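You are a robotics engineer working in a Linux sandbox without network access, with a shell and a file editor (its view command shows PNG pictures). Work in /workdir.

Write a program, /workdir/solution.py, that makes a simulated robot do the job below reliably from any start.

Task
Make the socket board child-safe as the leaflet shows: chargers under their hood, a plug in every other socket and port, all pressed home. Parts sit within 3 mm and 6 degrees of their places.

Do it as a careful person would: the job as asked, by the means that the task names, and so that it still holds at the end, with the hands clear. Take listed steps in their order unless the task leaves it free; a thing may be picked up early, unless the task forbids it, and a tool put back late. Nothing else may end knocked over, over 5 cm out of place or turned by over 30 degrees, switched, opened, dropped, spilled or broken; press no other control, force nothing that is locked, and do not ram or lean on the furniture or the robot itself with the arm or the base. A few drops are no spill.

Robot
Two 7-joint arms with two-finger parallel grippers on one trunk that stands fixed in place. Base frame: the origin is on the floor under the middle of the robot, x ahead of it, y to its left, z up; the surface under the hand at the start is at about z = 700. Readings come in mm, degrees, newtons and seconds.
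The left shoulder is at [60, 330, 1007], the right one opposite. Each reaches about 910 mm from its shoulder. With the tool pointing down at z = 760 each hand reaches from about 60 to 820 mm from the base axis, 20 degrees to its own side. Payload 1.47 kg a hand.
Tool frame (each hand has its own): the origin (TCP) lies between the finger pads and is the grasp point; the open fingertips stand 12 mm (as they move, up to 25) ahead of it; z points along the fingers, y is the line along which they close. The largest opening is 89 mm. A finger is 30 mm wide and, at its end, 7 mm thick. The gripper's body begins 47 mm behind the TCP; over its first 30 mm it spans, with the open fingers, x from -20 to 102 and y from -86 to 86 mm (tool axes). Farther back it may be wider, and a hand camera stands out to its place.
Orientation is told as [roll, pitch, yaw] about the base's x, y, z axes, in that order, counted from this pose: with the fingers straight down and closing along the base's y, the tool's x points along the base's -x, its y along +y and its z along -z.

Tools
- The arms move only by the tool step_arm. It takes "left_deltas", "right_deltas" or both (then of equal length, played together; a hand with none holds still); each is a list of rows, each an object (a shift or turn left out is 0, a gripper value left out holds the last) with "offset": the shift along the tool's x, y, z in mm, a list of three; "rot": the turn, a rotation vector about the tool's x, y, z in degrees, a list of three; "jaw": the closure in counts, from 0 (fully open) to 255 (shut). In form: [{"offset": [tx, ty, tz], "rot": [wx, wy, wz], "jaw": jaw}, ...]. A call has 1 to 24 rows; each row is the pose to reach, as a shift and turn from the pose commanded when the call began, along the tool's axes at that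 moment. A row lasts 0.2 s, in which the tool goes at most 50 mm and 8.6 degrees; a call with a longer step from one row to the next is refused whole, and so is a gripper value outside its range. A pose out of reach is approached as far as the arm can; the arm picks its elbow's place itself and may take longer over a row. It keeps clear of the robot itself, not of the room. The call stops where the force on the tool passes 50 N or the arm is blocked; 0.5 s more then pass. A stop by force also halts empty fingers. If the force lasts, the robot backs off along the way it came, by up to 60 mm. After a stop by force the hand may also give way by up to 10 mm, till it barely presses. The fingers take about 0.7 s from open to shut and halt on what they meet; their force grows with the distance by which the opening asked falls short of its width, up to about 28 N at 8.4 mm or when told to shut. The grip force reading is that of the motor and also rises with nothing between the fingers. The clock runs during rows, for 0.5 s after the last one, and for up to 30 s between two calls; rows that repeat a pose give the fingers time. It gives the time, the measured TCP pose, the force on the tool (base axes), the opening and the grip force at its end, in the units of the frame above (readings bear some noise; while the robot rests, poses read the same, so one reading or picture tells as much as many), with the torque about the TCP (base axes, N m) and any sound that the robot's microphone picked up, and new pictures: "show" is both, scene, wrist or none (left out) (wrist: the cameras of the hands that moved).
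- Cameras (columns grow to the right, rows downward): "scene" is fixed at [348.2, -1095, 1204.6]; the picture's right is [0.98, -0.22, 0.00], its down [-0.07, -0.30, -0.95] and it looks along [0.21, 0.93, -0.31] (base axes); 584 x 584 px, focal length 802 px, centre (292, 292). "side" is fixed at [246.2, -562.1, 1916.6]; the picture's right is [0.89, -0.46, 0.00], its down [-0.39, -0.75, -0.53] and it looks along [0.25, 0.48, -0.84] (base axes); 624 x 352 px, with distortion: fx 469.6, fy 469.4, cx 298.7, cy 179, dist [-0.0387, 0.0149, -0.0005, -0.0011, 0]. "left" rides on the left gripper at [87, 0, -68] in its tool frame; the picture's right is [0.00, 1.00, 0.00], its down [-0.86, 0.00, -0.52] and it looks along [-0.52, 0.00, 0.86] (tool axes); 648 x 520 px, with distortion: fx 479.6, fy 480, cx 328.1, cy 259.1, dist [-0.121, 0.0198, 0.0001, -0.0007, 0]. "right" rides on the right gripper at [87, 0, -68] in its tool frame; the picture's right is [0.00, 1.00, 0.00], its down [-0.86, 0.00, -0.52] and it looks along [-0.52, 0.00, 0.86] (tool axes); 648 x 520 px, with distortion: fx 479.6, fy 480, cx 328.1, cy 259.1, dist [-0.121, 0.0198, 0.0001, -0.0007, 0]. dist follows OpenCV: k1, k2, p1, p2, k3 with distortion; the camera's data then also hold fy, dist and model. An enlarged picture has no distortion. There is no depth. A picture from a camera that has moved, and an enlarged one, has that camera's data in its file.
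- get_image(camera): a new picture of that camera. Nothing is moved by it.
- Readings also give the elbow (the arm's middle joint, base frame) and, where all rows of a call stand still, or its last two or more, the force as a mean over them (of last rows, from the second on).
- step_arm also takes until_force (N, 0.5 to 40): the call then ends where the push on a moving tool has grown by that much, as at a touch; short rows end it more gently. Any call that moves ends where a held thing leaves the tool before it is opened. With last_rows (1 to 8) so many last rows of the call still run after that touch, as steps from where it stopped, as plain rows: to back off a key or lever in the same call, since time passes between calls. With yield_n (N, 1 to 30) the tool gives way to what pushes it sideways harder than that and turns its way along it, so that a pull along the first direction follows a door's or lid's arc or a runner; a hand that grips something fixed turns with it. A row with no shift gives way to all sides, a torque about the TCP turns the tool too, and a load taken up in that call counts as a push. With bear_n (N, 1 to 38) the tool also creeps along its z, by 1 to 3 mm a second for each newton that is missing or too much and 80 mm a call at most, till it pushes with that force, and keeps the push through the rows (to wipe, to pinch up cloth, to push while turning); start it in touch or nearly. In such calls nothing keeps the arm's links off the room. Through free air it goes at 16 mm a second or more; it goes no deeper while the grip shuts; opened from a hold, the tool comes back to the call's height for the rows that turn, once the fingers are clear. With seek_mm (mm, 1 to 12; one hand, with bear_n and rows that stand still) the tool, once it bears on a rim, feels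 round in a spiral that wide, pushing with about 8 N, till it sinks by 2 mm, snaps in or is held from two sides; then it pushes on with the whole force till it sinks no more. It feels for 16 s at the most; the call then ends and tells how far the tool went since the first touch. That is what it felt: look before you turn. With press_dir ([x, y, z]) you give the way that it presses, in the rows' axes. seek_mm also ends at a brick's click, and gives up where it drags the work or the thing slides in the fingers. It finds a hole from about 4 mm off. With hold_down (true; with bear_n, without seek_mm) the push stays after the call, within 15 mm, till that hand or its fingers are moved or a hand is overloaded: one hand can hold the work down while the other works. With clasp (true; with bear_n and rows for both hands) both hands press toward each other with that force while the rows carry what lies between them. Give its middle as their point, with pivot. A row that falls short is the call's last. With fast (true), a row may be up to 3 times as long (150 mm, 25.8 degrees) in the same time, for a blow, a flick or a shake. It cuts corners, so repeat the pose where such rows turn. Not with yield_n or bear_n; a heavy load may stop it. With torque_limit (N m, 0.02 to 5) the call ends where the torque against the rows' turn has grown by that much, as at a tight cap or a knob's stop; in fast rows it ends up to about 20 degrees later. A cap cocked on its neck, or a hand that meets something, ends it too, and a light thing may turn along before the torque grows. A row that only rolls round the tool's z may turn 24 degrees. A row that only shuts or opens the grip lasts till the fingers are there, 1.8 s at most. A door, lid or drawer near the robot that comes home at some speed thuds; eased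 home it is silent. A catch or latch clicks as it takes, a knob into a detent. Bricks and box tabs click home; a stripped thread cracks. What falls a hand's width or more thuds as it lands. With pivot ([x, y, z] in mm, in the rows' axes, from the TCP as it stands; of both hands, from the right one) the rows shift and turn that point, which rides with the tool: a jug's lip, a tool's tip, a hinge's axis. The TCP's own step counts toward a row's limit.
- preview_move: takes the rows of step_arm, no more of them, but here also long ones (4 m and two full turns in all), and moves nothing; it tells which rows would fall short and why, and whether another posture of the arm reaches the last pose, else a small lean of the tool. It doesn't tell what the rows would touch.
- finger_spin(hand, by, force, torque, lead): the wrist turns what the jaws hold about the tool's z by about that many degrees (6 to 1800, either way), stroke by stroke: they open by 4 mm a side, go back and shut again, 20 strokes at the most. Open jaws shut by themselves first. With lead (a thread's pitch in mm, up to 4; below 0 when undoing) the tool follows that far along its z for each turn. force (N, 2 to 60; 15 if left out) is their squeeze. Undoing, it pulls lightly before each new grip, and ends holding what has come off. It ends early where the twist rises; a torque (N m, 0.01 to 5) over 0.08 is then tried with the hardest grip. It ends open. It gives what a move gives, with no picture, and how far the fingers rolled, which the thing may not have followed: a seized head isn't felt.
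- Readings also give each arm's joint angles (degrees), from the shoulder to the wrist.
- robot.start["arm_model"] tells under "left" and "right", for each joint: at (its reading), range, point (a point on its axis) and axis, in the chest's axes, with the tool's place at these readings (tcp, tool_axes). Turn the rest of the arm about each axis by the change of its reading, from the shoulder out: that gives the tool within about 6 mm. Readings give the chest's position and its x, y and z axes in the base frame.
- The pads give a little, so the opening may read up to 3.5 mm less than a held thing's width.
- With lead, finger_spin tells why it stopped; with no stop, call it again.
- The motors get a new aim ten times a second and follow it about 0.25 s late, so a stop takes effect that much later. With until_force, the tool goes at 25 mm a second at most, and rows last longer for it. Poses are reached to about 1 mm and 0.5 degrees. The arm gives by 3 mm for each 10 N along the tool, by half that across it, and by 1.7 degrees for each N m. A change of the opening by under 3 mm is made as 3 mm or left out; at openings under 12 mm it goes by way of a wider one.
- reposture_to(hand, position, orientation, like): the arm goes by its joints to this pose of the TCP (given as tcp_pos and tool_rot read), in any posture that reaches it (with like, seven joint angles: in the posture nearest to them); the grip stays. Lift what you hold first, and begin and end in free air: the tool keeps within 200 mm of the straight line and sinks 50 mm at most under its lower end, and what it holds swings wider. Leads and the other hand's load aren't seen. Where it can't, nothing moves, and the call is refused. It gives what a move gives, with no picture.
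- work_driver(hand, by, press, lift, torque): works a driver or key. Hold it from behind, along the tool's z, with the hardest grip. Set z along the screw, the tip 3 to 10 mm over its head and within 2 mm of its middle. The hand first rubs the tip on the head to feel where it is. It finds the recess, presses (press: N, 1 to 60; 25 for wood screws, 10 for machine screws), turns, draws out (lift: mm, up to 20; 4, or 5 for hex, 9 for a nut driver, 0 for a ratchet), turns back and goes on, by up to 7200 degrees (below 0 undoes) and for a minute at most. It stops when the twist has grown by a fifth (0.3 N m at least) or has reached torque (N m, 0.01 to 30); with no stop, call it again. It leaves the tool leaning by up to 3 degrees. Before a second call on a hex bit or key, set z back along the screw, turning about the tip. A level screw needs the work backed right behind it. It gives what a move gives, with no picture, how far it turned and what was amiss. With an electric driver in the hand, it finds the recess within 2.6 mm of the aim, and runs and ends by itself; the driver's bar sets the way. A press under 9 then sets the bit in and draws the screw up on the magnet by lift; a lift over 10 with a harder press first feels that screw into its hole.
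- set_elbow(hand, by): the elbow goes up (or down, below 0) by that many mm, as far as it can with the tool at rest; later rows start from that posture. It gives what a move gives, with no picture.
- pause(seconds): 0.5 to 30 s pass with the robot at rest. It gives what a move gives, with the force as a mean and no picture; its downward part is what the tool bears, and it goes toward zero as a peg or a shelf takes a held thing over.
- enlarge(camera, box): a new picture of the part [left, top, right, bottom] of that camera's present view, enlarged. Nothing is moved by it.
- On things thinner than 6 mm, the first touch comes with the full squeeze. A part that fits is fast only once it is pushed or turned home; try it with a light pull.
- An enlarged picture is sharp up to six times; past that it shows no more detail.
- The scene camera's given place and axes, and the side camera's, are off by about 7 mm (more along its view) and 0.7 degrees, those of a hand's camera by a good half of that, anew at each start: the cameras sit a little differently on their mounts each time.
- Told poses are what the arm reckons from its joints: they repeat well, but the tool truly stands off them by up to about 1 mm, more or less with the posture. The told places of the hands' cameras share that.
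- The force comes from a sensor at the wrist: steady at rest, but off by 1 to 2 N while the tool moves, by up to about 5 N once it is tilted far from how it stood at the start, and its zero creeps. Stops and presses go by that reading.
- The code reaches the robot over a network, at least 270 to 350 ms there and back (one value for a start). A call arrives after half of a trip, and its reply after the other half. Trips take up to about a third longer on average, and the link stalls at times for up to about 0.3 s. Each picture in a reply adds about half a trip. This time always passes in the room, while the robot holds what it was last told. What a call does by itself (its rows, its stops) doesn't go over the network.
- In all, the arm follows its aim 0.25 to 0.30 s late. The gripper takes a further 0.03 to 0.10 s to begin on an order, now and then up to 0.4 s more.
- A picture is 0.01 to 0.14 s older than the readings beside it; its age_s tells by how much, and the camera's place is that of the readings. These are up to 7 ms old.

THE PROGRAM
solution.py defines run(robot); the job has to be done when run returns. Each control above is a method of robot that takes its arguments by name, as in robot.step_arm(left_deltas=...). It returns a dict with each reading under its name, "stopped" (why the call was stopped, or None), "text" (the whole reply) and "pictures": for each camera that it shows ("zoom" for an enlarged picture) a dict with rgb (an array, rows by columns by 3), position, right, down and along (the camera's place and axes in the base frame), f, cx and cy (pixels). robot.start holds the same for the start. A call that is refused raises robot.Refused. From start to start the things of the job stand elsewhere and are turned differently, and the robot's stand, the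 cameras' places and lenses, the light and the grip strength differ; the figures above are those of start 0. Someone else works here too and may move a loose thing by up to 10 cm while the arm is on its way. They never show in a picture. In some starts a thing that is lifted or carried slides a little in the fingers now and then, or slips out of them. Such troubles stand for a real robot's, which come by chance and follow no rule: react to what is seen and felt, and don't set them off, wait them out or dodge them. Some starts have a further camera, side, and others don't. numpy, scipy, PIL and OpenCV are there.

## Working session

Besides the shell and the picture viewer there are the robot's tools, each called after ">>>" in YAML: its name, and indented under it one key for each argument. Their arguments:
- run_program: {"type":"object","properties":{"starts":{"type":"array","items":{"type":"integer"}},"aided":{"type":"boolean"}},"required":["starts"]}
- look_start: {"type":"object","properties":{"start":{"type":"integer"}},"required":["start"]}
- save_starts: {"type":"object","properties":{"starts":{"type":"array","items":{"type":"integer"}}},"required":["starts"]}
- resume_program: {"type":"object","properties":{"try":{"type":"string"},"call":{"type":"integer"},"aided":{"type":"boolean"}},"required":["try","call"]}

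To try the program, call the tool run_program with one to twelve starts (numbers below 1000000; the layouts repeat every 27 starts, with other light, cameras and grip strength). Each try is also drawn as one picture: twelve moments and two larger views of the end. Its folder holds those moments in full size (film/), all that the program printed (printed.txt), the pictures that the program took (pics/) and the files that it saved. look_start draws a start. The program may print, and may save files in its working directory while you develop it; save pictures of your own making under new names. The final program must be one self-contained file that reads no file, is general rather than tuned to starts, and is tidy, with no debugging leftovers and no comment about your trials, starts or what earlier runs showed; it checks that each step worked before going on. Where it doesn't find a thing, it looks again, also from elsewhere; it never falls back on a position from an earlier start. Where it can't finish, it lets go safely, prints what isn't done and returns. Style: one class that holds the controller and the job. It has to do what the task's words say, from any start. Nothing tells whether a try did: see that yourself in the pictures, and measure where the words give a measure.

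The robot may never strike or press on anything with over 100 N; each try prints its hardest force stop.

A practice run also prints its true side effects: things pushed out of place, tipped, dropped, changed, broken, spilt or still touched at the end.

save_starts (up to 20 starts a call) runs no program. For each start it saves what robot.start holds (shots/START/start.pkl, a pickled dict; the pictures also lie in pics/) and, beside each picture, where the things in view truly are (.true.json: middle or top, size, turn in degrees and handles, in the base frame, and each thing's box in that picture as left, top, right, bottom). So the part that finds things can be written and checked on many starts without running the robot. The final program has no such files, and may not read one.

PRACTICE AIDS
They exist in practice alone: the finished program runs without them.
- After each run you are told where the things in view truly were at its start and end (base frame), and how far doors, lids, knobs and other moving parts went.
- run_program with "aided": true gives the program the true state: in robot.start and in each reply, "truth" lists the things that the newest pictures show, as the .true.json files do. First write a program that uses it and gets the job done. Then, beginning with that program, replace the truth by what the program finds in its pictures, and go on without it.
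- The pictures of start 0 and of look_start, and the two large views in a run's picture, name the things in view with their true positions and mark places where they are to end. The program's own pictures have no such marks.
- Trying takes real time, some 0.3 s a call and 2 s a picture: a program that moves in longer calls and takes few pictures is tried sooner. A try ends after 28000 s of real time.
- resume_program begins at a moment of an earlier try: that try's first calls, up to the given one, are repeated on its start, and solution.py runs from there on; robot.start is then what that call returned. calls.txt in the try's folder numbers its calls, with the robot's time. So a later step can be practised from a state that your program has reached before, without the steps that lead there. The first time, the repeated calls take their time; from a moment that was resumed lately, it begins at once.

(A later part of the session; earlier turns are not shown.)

View /workdir/dev/m1.png

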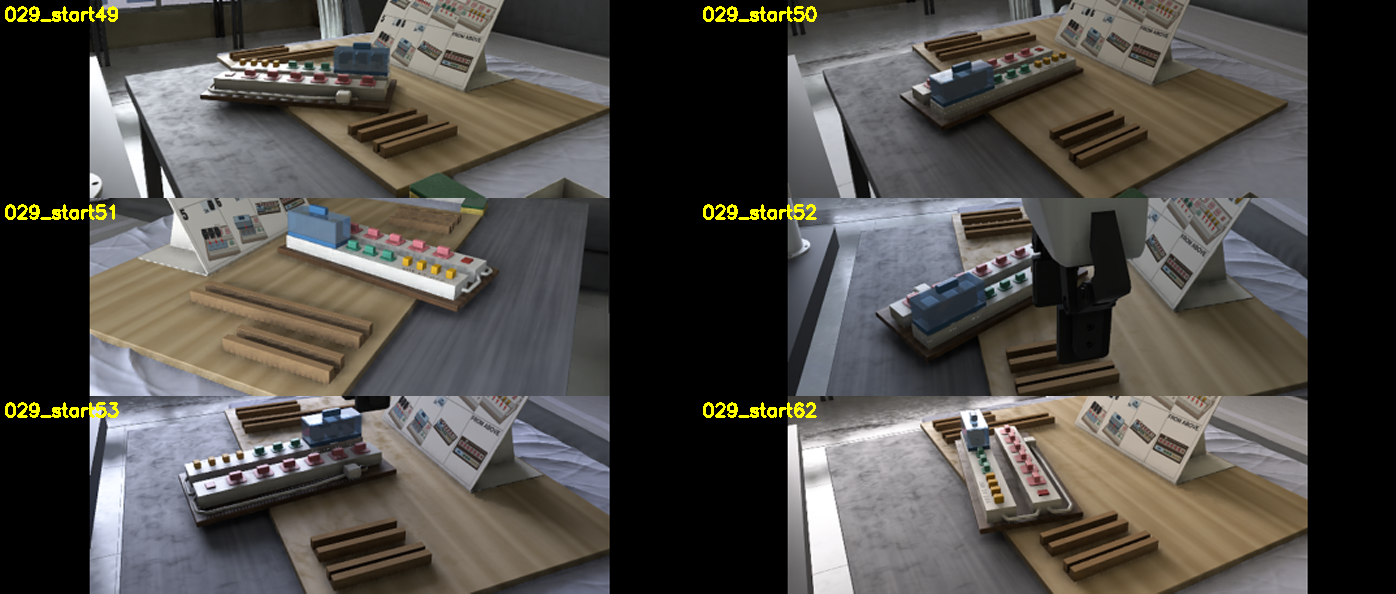

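```bash
cd /workdir && cat src/c_vision.py
```

```text
# ---------------------------------------------------------------- pictures

def told_frame(picture):
    """The camera's pose as the robot reckons it; its axes are right, down and along."""
    axes = np.column_stack([picture["right"], picture["down"], picture["along"]])
    return pose(picture["position"], Rotation.from_matrix(axes).as_matrix())


def view_of(picture, hand, told_mount, gap):
    """A picture freed of distortion, with the pose and the opening of the hand that took it."""
    rgb = picture["rgb"]
    inside = np.ones(rgb.shape[:2], np.uint8)
    lens = np.array([[picture["f"], 0, picture["cx"]], [0, picture.get("fy", picture["f"]), picture["cy"]], [0, 0, 1]])
    ideal = lens.copy()
    ideal[1, 1] = picture["f"]
    if "dist" in picture:
        ideal[:2, 2] += 20
        size = (rgb.shape[1] + 40, rgb.shape[0] + 40)
        maps = cv2.initUndistortRectifyMap(lens, np.array(picture["dist"]), None, ideal, size, cv2.CV_32FC1)
        rgb = cv2.remap(rgb, *maps, cv2.INTER_CUBIC, borderMode=cv2.BORDER_REPLICATE)
        inside = cv2.remap(inside, *maps, cv2.INTER_NEAREST)
    return SimpleNamespace(rgb=rgb.astype(np.float32), inside=inside, f=picture["f"], centre=ideal[:2, 2],
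                           hand=hand, gap=gap, told_tool=told_frame(picture) @ inverse(told_mount))


def develop(view, mount, bias, white):
    """Gives a view its true camera pose, its colour measures and the mask of what the fingers leave clear."""
    view.tool = shifted(view.told_tool, bias)
    view.camera = view.tool @ mount
    smooth = np.log(cv2.GaussianBlur(view.rgb, (0, 0), 1.0) / np.float32(white) + 4)
    view.red, view.blue = smooth[..., 0] - smooth[..., 1], smooth[..., 2] - smooth[..., 1]
    view.light, view.pale = smooth.mean(2) - np.percentile(smooth[::4, ::4], 70), smooth.min(2)
    view.grey = np.log(cv2.GaussianBlur(view.rgb.mean(2), (0, 0), 0.6) + 4)
    view.clear = view.inside.copy()
    for low, high in finger_boxes(view.gap):
        margin = np.sign(high - low) * 0.9
        paint(view.clear, view, apply(view.tool, box_corners(low - margin, high + margin)), 0)
    return view


def project(view, points):
    """Pixels of points in the base frame."""
    local = (points - view.camera[:3, 3]) @ view.camera[:3, :3]
    return view.f * local[..., :2] / np.maximum(local[..., 2:], 1.0) + view.centre


def grain(view, points):
    """The width of a pixel at these points."""
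    return np.maximum((points - view.camera[:3, 3]) @ view.camera[:3, 2], 1.0) / view.f


def rays(view, pixels):
    """Directions in the base frame through these pixels, scaled to unit depth."""
    flat = (pixels - view.centre) / view.f
    return np.concatenate([flat, np.ones_like(flat[..., :1])], -1) @ view.camera[:3, :3].T


def on_level(view, pixels, z):
    """Where the rays through these pixels meet a level plane."""
    direction = rays(view, pixels)
    return view.camera[:3, 3] + direction * (z - view.camera[2, 3]) / np.minimum(direction[..., 2:], -0.05)


def sample(image, pixels, outside=0.0):
    """An image's values at pixels given as a list or as a table."""
    table = np.float32(pixels if pixels.ndim == 3 else pixels[None])
    if not table.size:
        return np.zeros(pixels.shape[:-1], image.dtype)
    values = cv2.remap(image, table, None, cv2.INTER_LINEAR, borderValue=outside)
    return values if pixels.ndim == 3 else values[0]


def fill_hull(canvas, pixels, value):
    hull = cv2.convexHull(np.int32(np.round(np.clip(pixels, -2e4, 2e4) * 8)))
    cv2.fillConvexPoly(canvas, hull, value, shift=3)


def paint(canvas, view, points, value):
    """Fills the outline of a convex thing."""
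    fill_hull(canvas, project(view, points), value)


def paint_pieces(canvas, view, pieces, frame, value):
    for piece in pieces:
        paint(canvas, view, apply(frame, piece.points), value)


# ---------------------------------------------------------------- fitting shapes to edges

def match_edges(view, image, frame, points, normals, shade, reach, contrast, clear, backups=()):
    """Finds the edge or line near each model point, across the given direction in the picture.

    shade is 0 where the image falls outward, else the sign of a thin line; a step either way in the backup images
    counts as a weak fall. Each find is a plane through the camera.
    """
    if not len(points):
        return SimpleNamespace(view=view, points=points, planes=points, tried=0, shade=shade, sigma=np.zeros(0))
    placed = apply(frame, points)
    pixels, width = project(view, placed), grain(view, placed)
    stride = max(1.0, 0.3 / np.median(width)) if shade.any() else 1.0
    count = int(max(2.0, reach / np.median(width) / stride)) + 3
    steps = np.arange(-count, count + 1)
    across = pixels[:, None] + (stride * steps)[:, None] * normals[:, None]
    along = stride * (normals[:, ::-1] * [1, -1])[:, None]

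    def filtered(image):
        profile = np.mean([sample(image, across + shift * along) for shift in (-1.5, 0, 1.5)], axis=0)
        line = profile[:, 2:-2] - (profile[:, :-4] + profile[:, 4:]) / 2
        fall = (profile[:, :-4] + profile[:, 1:-3] - profile[:, 3:-1] - profile[:, 4:]) / 2
        return np.where(shade[:, None] == 0, fall, shade[:, None] * line - 0.25 * abs(profile[:, :-4] - profile[:, 4:]))

    response = filtered(image)
    if backups:
        step = np.linalg.norm([filtered(backup) for backup in backups], axis=0)
        response = np.maximum(response, 1.6 * contrast * np.tanh(step / 0.16))
    usable = cv2.erode(sample(clear, across), np.ones((1, 5)))[:, 2:-2] > 0
    peaks = usable & (response >= maximum_filter1d(response, 3, axis=1))
    strength = np.tanh(response / 1.2) if backups else response
    best = 1 + np.argmax((strength * peaks * np.exp(-0.7 * (steps[2:-2] / count) ** 2))[:, 1:-1], axis=1)
    before, top, after = (response[np.arange(len(best)), best + i] for i in (-1, 0, 1))
    offset = stride * (steps[2:-2][best] + np.clip(0.5 * (after - before) / np.maximum(2 * top - before - after, 1e-6),
                                                   -0.5, 0.5))
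    tried = usable[:, count - 2]
    found = tried & peaks[np.arange(len(best)), best] & (top > contrast)
    edge = (pixels + offset[:, None] * normals)[found]
    planes = unit(np.cross(rays(view, edge), rays(view, edge + along[found, 0])))
    return SimpleNamespace(view=view, points=points[found], planes=planes @ view.camera[:3, :3], tried=tried.sum(),
                           shade=shade[found], sigma=0.08 + 0.3 * width[found])


def misfit(match, frame, camera):
    """How far each model point lies from the plane of its edge."""
    return np.sum(apply(inverse(camera) @ frame, match.points) * match.planes, axis=1)


def agreement(matches, frame):
    """The share of the sought edge points that lie where this pose puts them, and their number."""
    close = sum((abs(misfit(match, frame, match.view.camera)) < 2.5 * match.sigma).sum() for match in matches)
    return close / max(sum(match.tried for match in matches), 1), close


def nudge(vector):
    return pose(vector[:3], turn(vector[3:]))


def settle(frame, matches, reach, expected, basis, spread):
    """The pose that best fits the edges; spread is how far it may stray from the expected one in basis' axes."""
    points = np.vstack([match.points for match in matches])
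    planes = np.vstack([match.planes @ match.view.camera[:3, :3].T for match in matches]) @ basis[:3, :3]
    sigma = np.concatenate([match.sigma for match in matches])
    to_basis = inverse(basis)
    for tolerance in (reach, reach / 2, reach / 4):
        error = np.concatenate([misfit(match, frame, match.view.camera) for match in matches])
        slopes = np.hstack([planes, np.radians(np.cross(apply(to_basis @ frame, points), planes))])
        tolerance = np.maximum(tolerance, 1.5 * sigma)
        weight = 0.25 / (tolerance * (1 + (error / tolerance) ** 2)) ** 2
        stray = to_basis @ frame @ inverse(expected) @ basis
        stray = np.concatenate([stray[:3, 3], rotvec_of(stray[:3, :3])])
        stiffness = 1 / np.square(spread)
        step = np.linalg.solve(slopes.T @ (weight[:, None] * slopes) + np.diag(stiffness),
                               -slopes.T @ (weight * error) - stiffness * stray)
        frame = basis @ nudge(step) @ to_basis @ frame
    return pose(frame[:3, 3], Rotation.from_matrix(frame[:3, :3]).as_matrix())


def picture_normals(view, frame, points, normals):
    """Outward directions in the picture of level model edges."""
    ahead = project(view, apply(frame, points + np.cross(UP, normals))) - project(view, apply(frame, points))
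    return unit(ahead[:, ::-1] * [-1, 1])


# ---------------------------------------------------------------- the board

def from_above(view, image, level, cell=CELL):
    """An image laid onto a level plane, on the grid of the map."""
    ticks = np.stack(np.meshgrid(*(np.arange(0, span, cell) for span in MAP_SIZE)), -1) + MAP_CORNER
    return sample(image, project(view, np.dstack([ticks, np.full(ticks.shape[:2], level)])))


def best_match(view, level, images, patterns, yaws):
    """The level pose at which patterns, each a list of (outline, value), best match images of the view."""
    cell, half, best = 4.0, 60, (-np.inf,)
    images = [from_above(view, np.float32(image * view.clear), level, cell) for image in images]
    for yaw in yaws:
        score = 0.0
        for image, pattern in zip(images, patterns):
            template = np.zeros((2 * half + 1, 2 * half + 1), np.float32)
            for outline, value in pattern:
                fill_hull(template, (outline @ about(2, yaw).T)[:, :2] / cell + half, value)
            score = score + cv2.matchTemplate(image, template, cv2.TM_CCORR)
        _, top, _, place = cv2.minMaxLoc(score)
        best = max(best, (top, yaw, place))
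    return pose([*((np.array(best[2]) + half) * cell + MAP_CORNER), level], about(2, best[1])), best[0] * cell ** 2


def guess_board(view, level):
    """The board's rough pose, from its white strips on a dark base and its blue pad."""
    first, second, pad, _, base = (piece.points for piece in BOARD_PIECES[:5])
    pale = np.clip(view.pale - np.percentile(view.pale[view.clear > 0], 93) + 0.6, -0.5, 0.5)
    blue = np.clip(view.blue - view.red - 0.3, -0.3, 0.5)
    patterns = [[(base, -0.85), (first, 1), (second, 1), (pad, -0.3)], [(pad, 1)]]
    return best_match(view, level, [pale, blue], patterns, range(0, 360, 3))[0]


def match_board(view, frame, reach, clear):
    """Matches the rims of the strips and, once near, the printed outlines."""
    lines = BOARD_LINES
    eye = apply(inverse(frame), view.camera[None, :3, 3])
    turned_away = np.sum((eye - lines.points) * lines.normals, axis=1) < 0
    chosen = np.where(lines.shade == 0, turned_away, reach < 5)
    points, shade = lines.points[chosen], lines.shade[chosen]
    normals = picture_normals(view, frame, points, lines.normals[chosen])
    match = match_edges(view, view.grey, frame, points, normals, shade, reach, np.where(shade == 0, 0.25, 0.02), clear)
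    match.sigma[match.shade == 0] += 0.2
    return match


def match_plugs(plugs, frame, reach):
    """Matches the outlines of seated plugs, each given as (kind, seat, view of its colour), as rough board edges."""
    matches = []
    for kind, seat, patch in plugs:
        match = match_outline(bare_body(kind), frame @ seat, patch, reach)
        match.points, match.sigma = apply(seat, match.points), match.sigma + 0.4
        matches.append(match)
    return matches


def fit_board(view, start, spread, clear, plugs, reaches):
    """The board's pose in one view, with the share and the number of the edges that agree, and the printed ones."""
    frame = start
    for reach in reaches:
        matches = [match_board(view, frame, reach, clear)] + match_plugs(plugs, frame, max(reach, 1.2))
        frame = settle(frame, matches, reach, start, start, spread)
    share, count = agreement(matches, frame)
    return SimpleNamespace(frame=frame, share=share, count=count, lines=matches[0],
                           tried=sum(match.tried for match in matches))


def calibrate(matches, board, mount):
    """The camera's true mount and the board's pose from views of several sides, and how well the worst view agrees."""
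    def errors(change):
        frame, camera = board @ nudge(change[:6]), mount @ nudge(change[6:])
        return [misfit(match, frame, match.view.tool @ camera) / (match.sigma + 0.2) for match in matches]

    change = least_squares(lambda change: np.concatenate(errors(change) + [change[6:] / [3, 3, 3, 0.3, 0.3, 0.3]]),
                           np.zeros(12), loss="soft_l1").x
    return mount @ nudge(change[6:]), board @ nudge(change[:6]), min(np.mean(abs(view) < 4) for view in errors(change))


def white_of(view, board):
    """The colour that the camera gives to the white strips."""
    pixels = project(view, apply(board, lattice(np.arange(-60, 150, 3), [-67, -21, 20, 68], [0])))
    colours = sample(view.rgb, pixels)[sample(view.clear, pixels) > 0]
    white = np.median(colours, axis=0)
    return white / white.mean()


# ---------------------------------------------------------------- loose parts

def likeness(view, kind):
    """How surely each pixel has the colour of this kind: over 1 is sure, under -1 surely not."""
    red, blue, light = view.red, view.blue, view.light
    if kind.name == THREE_PIN.name:
        return (red + np.minimum(blue, 0) - 0.19) / 0.12
    if kind.name == TWO_PIN.name:
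        return (-red - 1.3 * abs(blue + 0.12) - 0.12) / 0.18
    if kind.name == PORT_PLUG.name:
        return (-blue - 2 * np.maximum(red - 0.26, 0) + 0.15 * np.clip(light, -1, 0) - 0.62) / 0.14
    if kind.name == CHARGER.name:
        tint = np.minimum(blue - red + 0.2, blue + 0.6 * red + 0.15)
        return np.minimum(tint / 0.13, (-light - 0.3 - 1.5 * np.maximum(blue - red - 0.35, 0)) / 0.2)
    return (blue - red - 0.22) / 0.35


def blobs(view, kind, clear, level):
    """Rough middles of what may be parts of this kind, each with how well it is seen."""
    mask = cv2.morphologyEx(np.uint8(likeness(view, kind) > 0) & clear, cv2.MORPH_OPEN, np.ones((3, 3)))
    count, labels, stats, centres = cv2.connectedComponentsWithStats(mask)
    found = []
    for label in range(1, count):
        width = grain(view, on_level(view, centres[label], level))
        share = stats[label, cv2.CC_STAT_AREA] * width ** 2 / kind.shadow
        if not 0.3 < share < 3.5:
            continue
        blob = np.uint8(labels == label)
        whole = not (cv2.dilate(blob, np.ones((5, 5))) > clear).any()
        pixels = np.float32(np.argwhere(blob)[:, ::-1])
        stop = (cv2.TERM_CRITERIA_MAX_ITER, 20, 0)
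        for centre in cv2.kmeans(pixels, max(1, int(share + 0.3)), None, stop, 2, cv2.KMEANS_PP_CENTERS)[2]:
            place = on_level(view, centre, level)
            found.append((whole - angle_between(view.camera[:3, 3] - place, UP) / 90, place))
    return found


def patch_of(view, kind, clear, middle, width, glare=False):
    """A view cut down to the surroundings of one part, with pixels of this width.

    With glare, any edge may stand for the outline where a glossy face does not show the part's colour.
    """
    half = int((1.25 * kind.radius + 14) / width)
    scale = grain(view, middle) / width
    shift = half - scale * project(view, middle)

    def cut(image):
        if scale < 0.7:
            image = cv2.GaussianBlur(image, (0, 0), 0.4 / scale)
        return cv2.warpAffine(image, np.column_stack([np.eye(2) * scale, shift]), (2 * half + 1, 2 * half + 1))

    limit = 3.0 if kind.name == HOOD.name else 1.0
    like = cut(np.float32(np.clip(likeness(view, kind), -limit, limit)))
    clear, light = np.uint8(cut(np.float32(clear)) > 0.9), cut(view.light)
    return SimpleNamespace(f=view.f * scale, centre=view.centre * scale + shift, camera=view.camera, tool=view.tool,
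                           edges=-light / 0.3 if kind.name == CHARGER.name else like, evidence=np.clip(like, -1, 1) * clear,
                           light=light, backups=(light, cut(view.blue - view.red)) if glare else (), clear=clear,
                           width=width, blur=max(scale, 1.0))


def tinted(view, kind, clear):
    """A whole view as a patch that shows the edges of one kind's colour."""
    return SimpleNamespace(**{**vars(view), "edges": np.float32(np.clip(likeness(view, kind), -1, 1)), "clear": clear,
                              "blur": 1.5, "backups": ()})


def silhouette(kind, frame, patch, pieces=None):
    canvas = np.zeros(patch.clear.shape, np.uint8)
    paint_pieces(canvas, patch, kind.coloured if pieces is None else pieces, frame, 1)
    return canvas


def match_outline(kind, frame, patch, reach, pins=()):
    """Matches the outline of a part, or only that of its bare pins, against the edges of its colour."""
    points, normals = [], []
    for piece in pins or kind.coloured:
        pixels = project(patch, apply(frame, piece.points))
        ring = cv2.convexHull(np.float32(pixels), returnPoints=False)[:, 0]
        ring = np.append(ring, ring[0])
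        sides = np.diff(pixels[ring], axis=0)
        run = np.append(0, np.cumsum(np.linalg.norm(sides, axis=1)))
        stops = np.arange(0, run[-1], 4.0)
        points.append(np.column_stack([np.interp(stops, run, values) for values in piece.points[ring].T]))
        normals.append(unit(sides[np.searchsorted(run, stops, "right") - 1, ::-1] * [1, -1]))
    points, normals = np.vstack(points), np.vstack(normals)
    beyond = project(patch, apply(frame, points))[:, None] + normals[:, None] * np.array([[2.5], [5.0]])
    outer = ~sample(silhouette(kind, frame, patch, [*kind.coloured, *pins]), beyond).any(1)
    return match_edges(patch, patch.edges, frame, points[outer], normals[outer], np.zeros(outer.sum()), reach,
                       0.55 / patch.blur ** 0.5, patch.clear, patch.backups)


def match_outlet(kind, frame, patches, reach):
    """Matches the light line round a charger's outlet in the patches that look onto it."""
    matches = []
    for patch in patches if kind.outlet else ():
        points, normals = kind.outlet
        if angle_between(patch.camera[:3, 3] - apply(frame, points)[0], frame[:3, 2]) < 72:
            matches.append(match_edges(patch, patch.light, frame, points, picture_normals(patch, frame, points, normals),
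                                       np.ones(len(points)), reach, 0.05, patch.clear))
            matches[-1].sigma += 0.08
    return matches


def fit_part(kind, frame, patches, spread, basis=None, reaches=(4, 2.5, 1.5, 0.8, 0.4)):
    """The part's pose that best fits its outlines, and the share of them that agrees."""
    expected = frame
    basis = pose(middle_of(kind, frame)) if basis is None else basis
    for reach in reaches:
        matches = [match_outline(kind, frame, patch, reach) for patch in patches]
        matches += match_outlet(kind, frame, patches, min(reach, 2))
        frame = settle(frame, matches, reach, expected, basis, spread)
    return frame, agreement(matches, frame)[0]


def contrast_of(kind, frame, patches):
    """How well the part's colour fills its outline and stops there, from -1 to 1."""
    values = []
    for patch in patches:
        inside = silhouette(kind, frame, patch)
        size = 2 * int(max(3 / patch.width, 4)) + 1
        ring = cv2.dilate(inside, np.ones((size, size))) > cv2.dilate(inside, np.ones((3, 3)))
        inside, ring = (inside & patch.clear) > 0, ring & (patch.clear > 0)
        if inside.any() and ring.any():
            values.append((patch.evidence[inside].mean() - patch.evidence[ring].mean()) / 2)
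    return np.mean(values) if values else 0.0


def merit(kind, frame, patch):
    """How well a pose explains the part's colour, its shading and its mark, as an area."""
    eye = apply(inverse(frame), patch.camera[None, :3, 3])
    faces = np.zeros(patch.clear.shape, np.uint8)
    layers = sorted(kind.coloured, key=lambda piece: piece.frame[2, 3] * np.sign(eye[0, 2]))
    for number, piece in enumerate(layers):
        corners = box_corners(-piece.half, piece.half)
        for axis, side in enumerate(apply(inverse(piece.frame), eye)[0]):
            if abs(side) > piece.half[axis]:
                face = corners[corners[:, axis] * side > 0]
                paint(faces, patch, apply(frame @ piece.frame, face), 2 + 3 * number + axis)
        if kind.mark is not None and piece is kind.pieces[1] and eye[0, 2] > 0:
            paint(faces, patch, apply(frame, kind.mark), 1)
    whole = silhouette(kind, frame, patch) > 0
    body = silhouette(kind, frame, patch, [piece for piece in kind.coloured if not piece.pin]) > 0
    hidden_pin = -0.3 if frame[2, 2] > 0.7 else -1.0
    gain = np.where(body, patch.evidence, np.maximum(patch.evidence, hidden_pin))[whole].sum()
    gain -= 3 * patch.evidence[faces == 1].sum()
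    lit = whole & (patch.evidence > 0.5) & (faces > 1)
    if lit.sum() > 20:
        labels, light = faces[lit], patch.light[lit] - patch.light[lit].mean()
        explained = np.sum(np.bincount(labels, light) ** 2 / np.maximum(np.bincount(labels), 1))
        gain += 0.15 * lit.sum() * explained / (np.sum(light ** 2) + 1e-3 * lit.sum())
    details = match_outlet(kind, frame, [patch], 0.5)
    if kind.outlet and frame[2, 2] < 0.7:
        details.append(match_outline(kind, frame, patch, 0.8, kind.pieces[1:]))
        details[-1].sigma += 0.2
    return gain * patch.width ** 2 + sum(400 * (agreement([match], frame)[0] - 0.4) for match in details
                                         if match.tried > 12)


def meeting_point(origins, directions, guess):
    """The point nearest to some rays; along a single ray, the one nearest to the guess."""
    across = np.eye(3) - directions[:, :, None] * directions[:, None, :]
    return np.linalg.solve(across.sum(0) + 1e-3 * np.eye(3), np.einsum("nij,nj->i", across, origins) + 1e-3 * guess)


def candidates(kind, patches, guess):
    """Resting poses at all yaws, each shifted to where it covers most of the colour; the best come first."""
    origins = np.array([patch.camera[:3, 3] for patch in patches])
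    margin = int(13 / patches[0].width)
    found = []
    for way, yaw in itertools.product(kind.ways, range(0, 360, 15)):
        frame = placed(kind, about(2, yaw) @ way.rotation, guess)
        gain, directions = 0.0, []
        for patch in patches:
            template = np.float32(silhouette(kind, frame, patch)[margin:-margin, margin:-margin])
            _, top, _, place = cv2.minMaxLoc(cv2.matchTemplate(patch.evidence, template, cv2.TM_CCORR))
            gain += top
            directions.append(unit(rays(patch, project(patch, guess) + place - margin)))
        found.append((gain, placed(kind, frame[:3, :3], meeting_point(origins, np.array(directions), guess))))
    return [frame for _, frame in sorted(found, key=lambda entry: -entry[0])]


def reconcile(kind, frame, patches):
    """Shifts the patches' cameras, within the arm's error, so that all see the part's middle at one point."""
    middles = np.array([middle_of(kind, fit_part(kind, frame, [patch], [2, 2, 2, 4, 4, 4])[0]) for patch in patches])
    origins = np.array([patch.camera[:3, 3] for patch in patches])
    directions = unit(middles - origins)
    common = meeting_point(origins, directions, middle_of(kind, frame))
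    for patch, miss, direction in zip(patches, common - origins, directions):
        patch.camera = shifted(patch.camera, np.clip(miss - (miss @ direction) * direction, -1.5, 1.5))


def locate(kind, views, clears, guess, floor):
    """The pose of a loose part over this floor, near a guess of its middle, with the share of its outline that agrees."""
    def sunk(frame):
        return max(floor - 3 - apply(frame, kind.points)[:, 2].min(), 0)

    def best_of(frames):
        fits = [fit_part(kind, frame, fine, [8, 8, 8, 6, 6, 15]) for frame in frames]
        return max(fits, key=lambda fit: sum(merit(kind, fit[0], patch) - 40 * sunk(fit[0]) for patch in fine))

    coarse = [patch_of(view, kind, clear, guess, kind.radius / 24) for view, clear in zip(views, clears)]
    starts = []
    for frame in sorted(candidates(kind, coarse, guess), key=lambda frame: sunk(frame) > 4):
        if len(starts) < 10 and all(turn_between(kind, frame, other) > 24 for other in starts):
            starts.append(frame)
    middle = middle_of(kind, starts[0])
    fine = [patch_of(view, kind, clear, middle, kind.radius / 110, kind is CHARGER) for view, clear in zip(views, clears)]
    best = best_of(starts)[0]
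    reconcile(kind, best, fine)
    hub, turns = kind.pieces[0].frame, [about(2, yaw) for yaw in (0, 90, 180, 270)] + [about(0, 180)]
    if kind in (PORT_PLUG, CHARGER):
        turns = [about(axis, angle) @ about(2, yaw) for yaw in (0, 90)
                 for axis, angle in ((0, 0), (0, 90), (0, 180), (0, 270), (1, 90), (1, 270))]
    frame, share = best_of([best @ hub @ pose(rotation=rotation) @ inverse(hub) for rotation in turns])
    return frame, min(share, contrast_of(kind, frame, fine) + 0.2)


def follow(kind, frames, view, clear, spread, basis=None):
    """The pose of a part near a known one or near some less likely ones, with the share of its edges that agrees."""
    patch = patch_of(view, kind, clear, middle_of(kind, frames[0]), kind.radius / 170, glare=True)
    best, top = (frames[0], 0.0), 0.0
    for start in frames:
        for reaches in ((1.5, 1.2, 0.9, 0.6, 0.4, 0.3), (4, 2.5, 1.5, 1.2, 0.9, 0.6, 0.4, 0.3)):
            frame, share = fit_part(kind, start, [patch], spread, basis, reaches)
            share = min(share, contrast_of(kind, frame, [patch]) + 0.4)
            if kind.outlet:
                outlet = [match for match in match_outlet(kind, frame, [patch], 0.5) if match.tried > 12]
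                share = (share + max(agreement(outlet, frame)[0], 0.35)) / 2
            score = share - 0.007 * apart(frame, frames[0])[1]
            if score > top + 0.02:
                best, top = (frame, share), score
        if best[1] > 0.8:
            break
    return best
```

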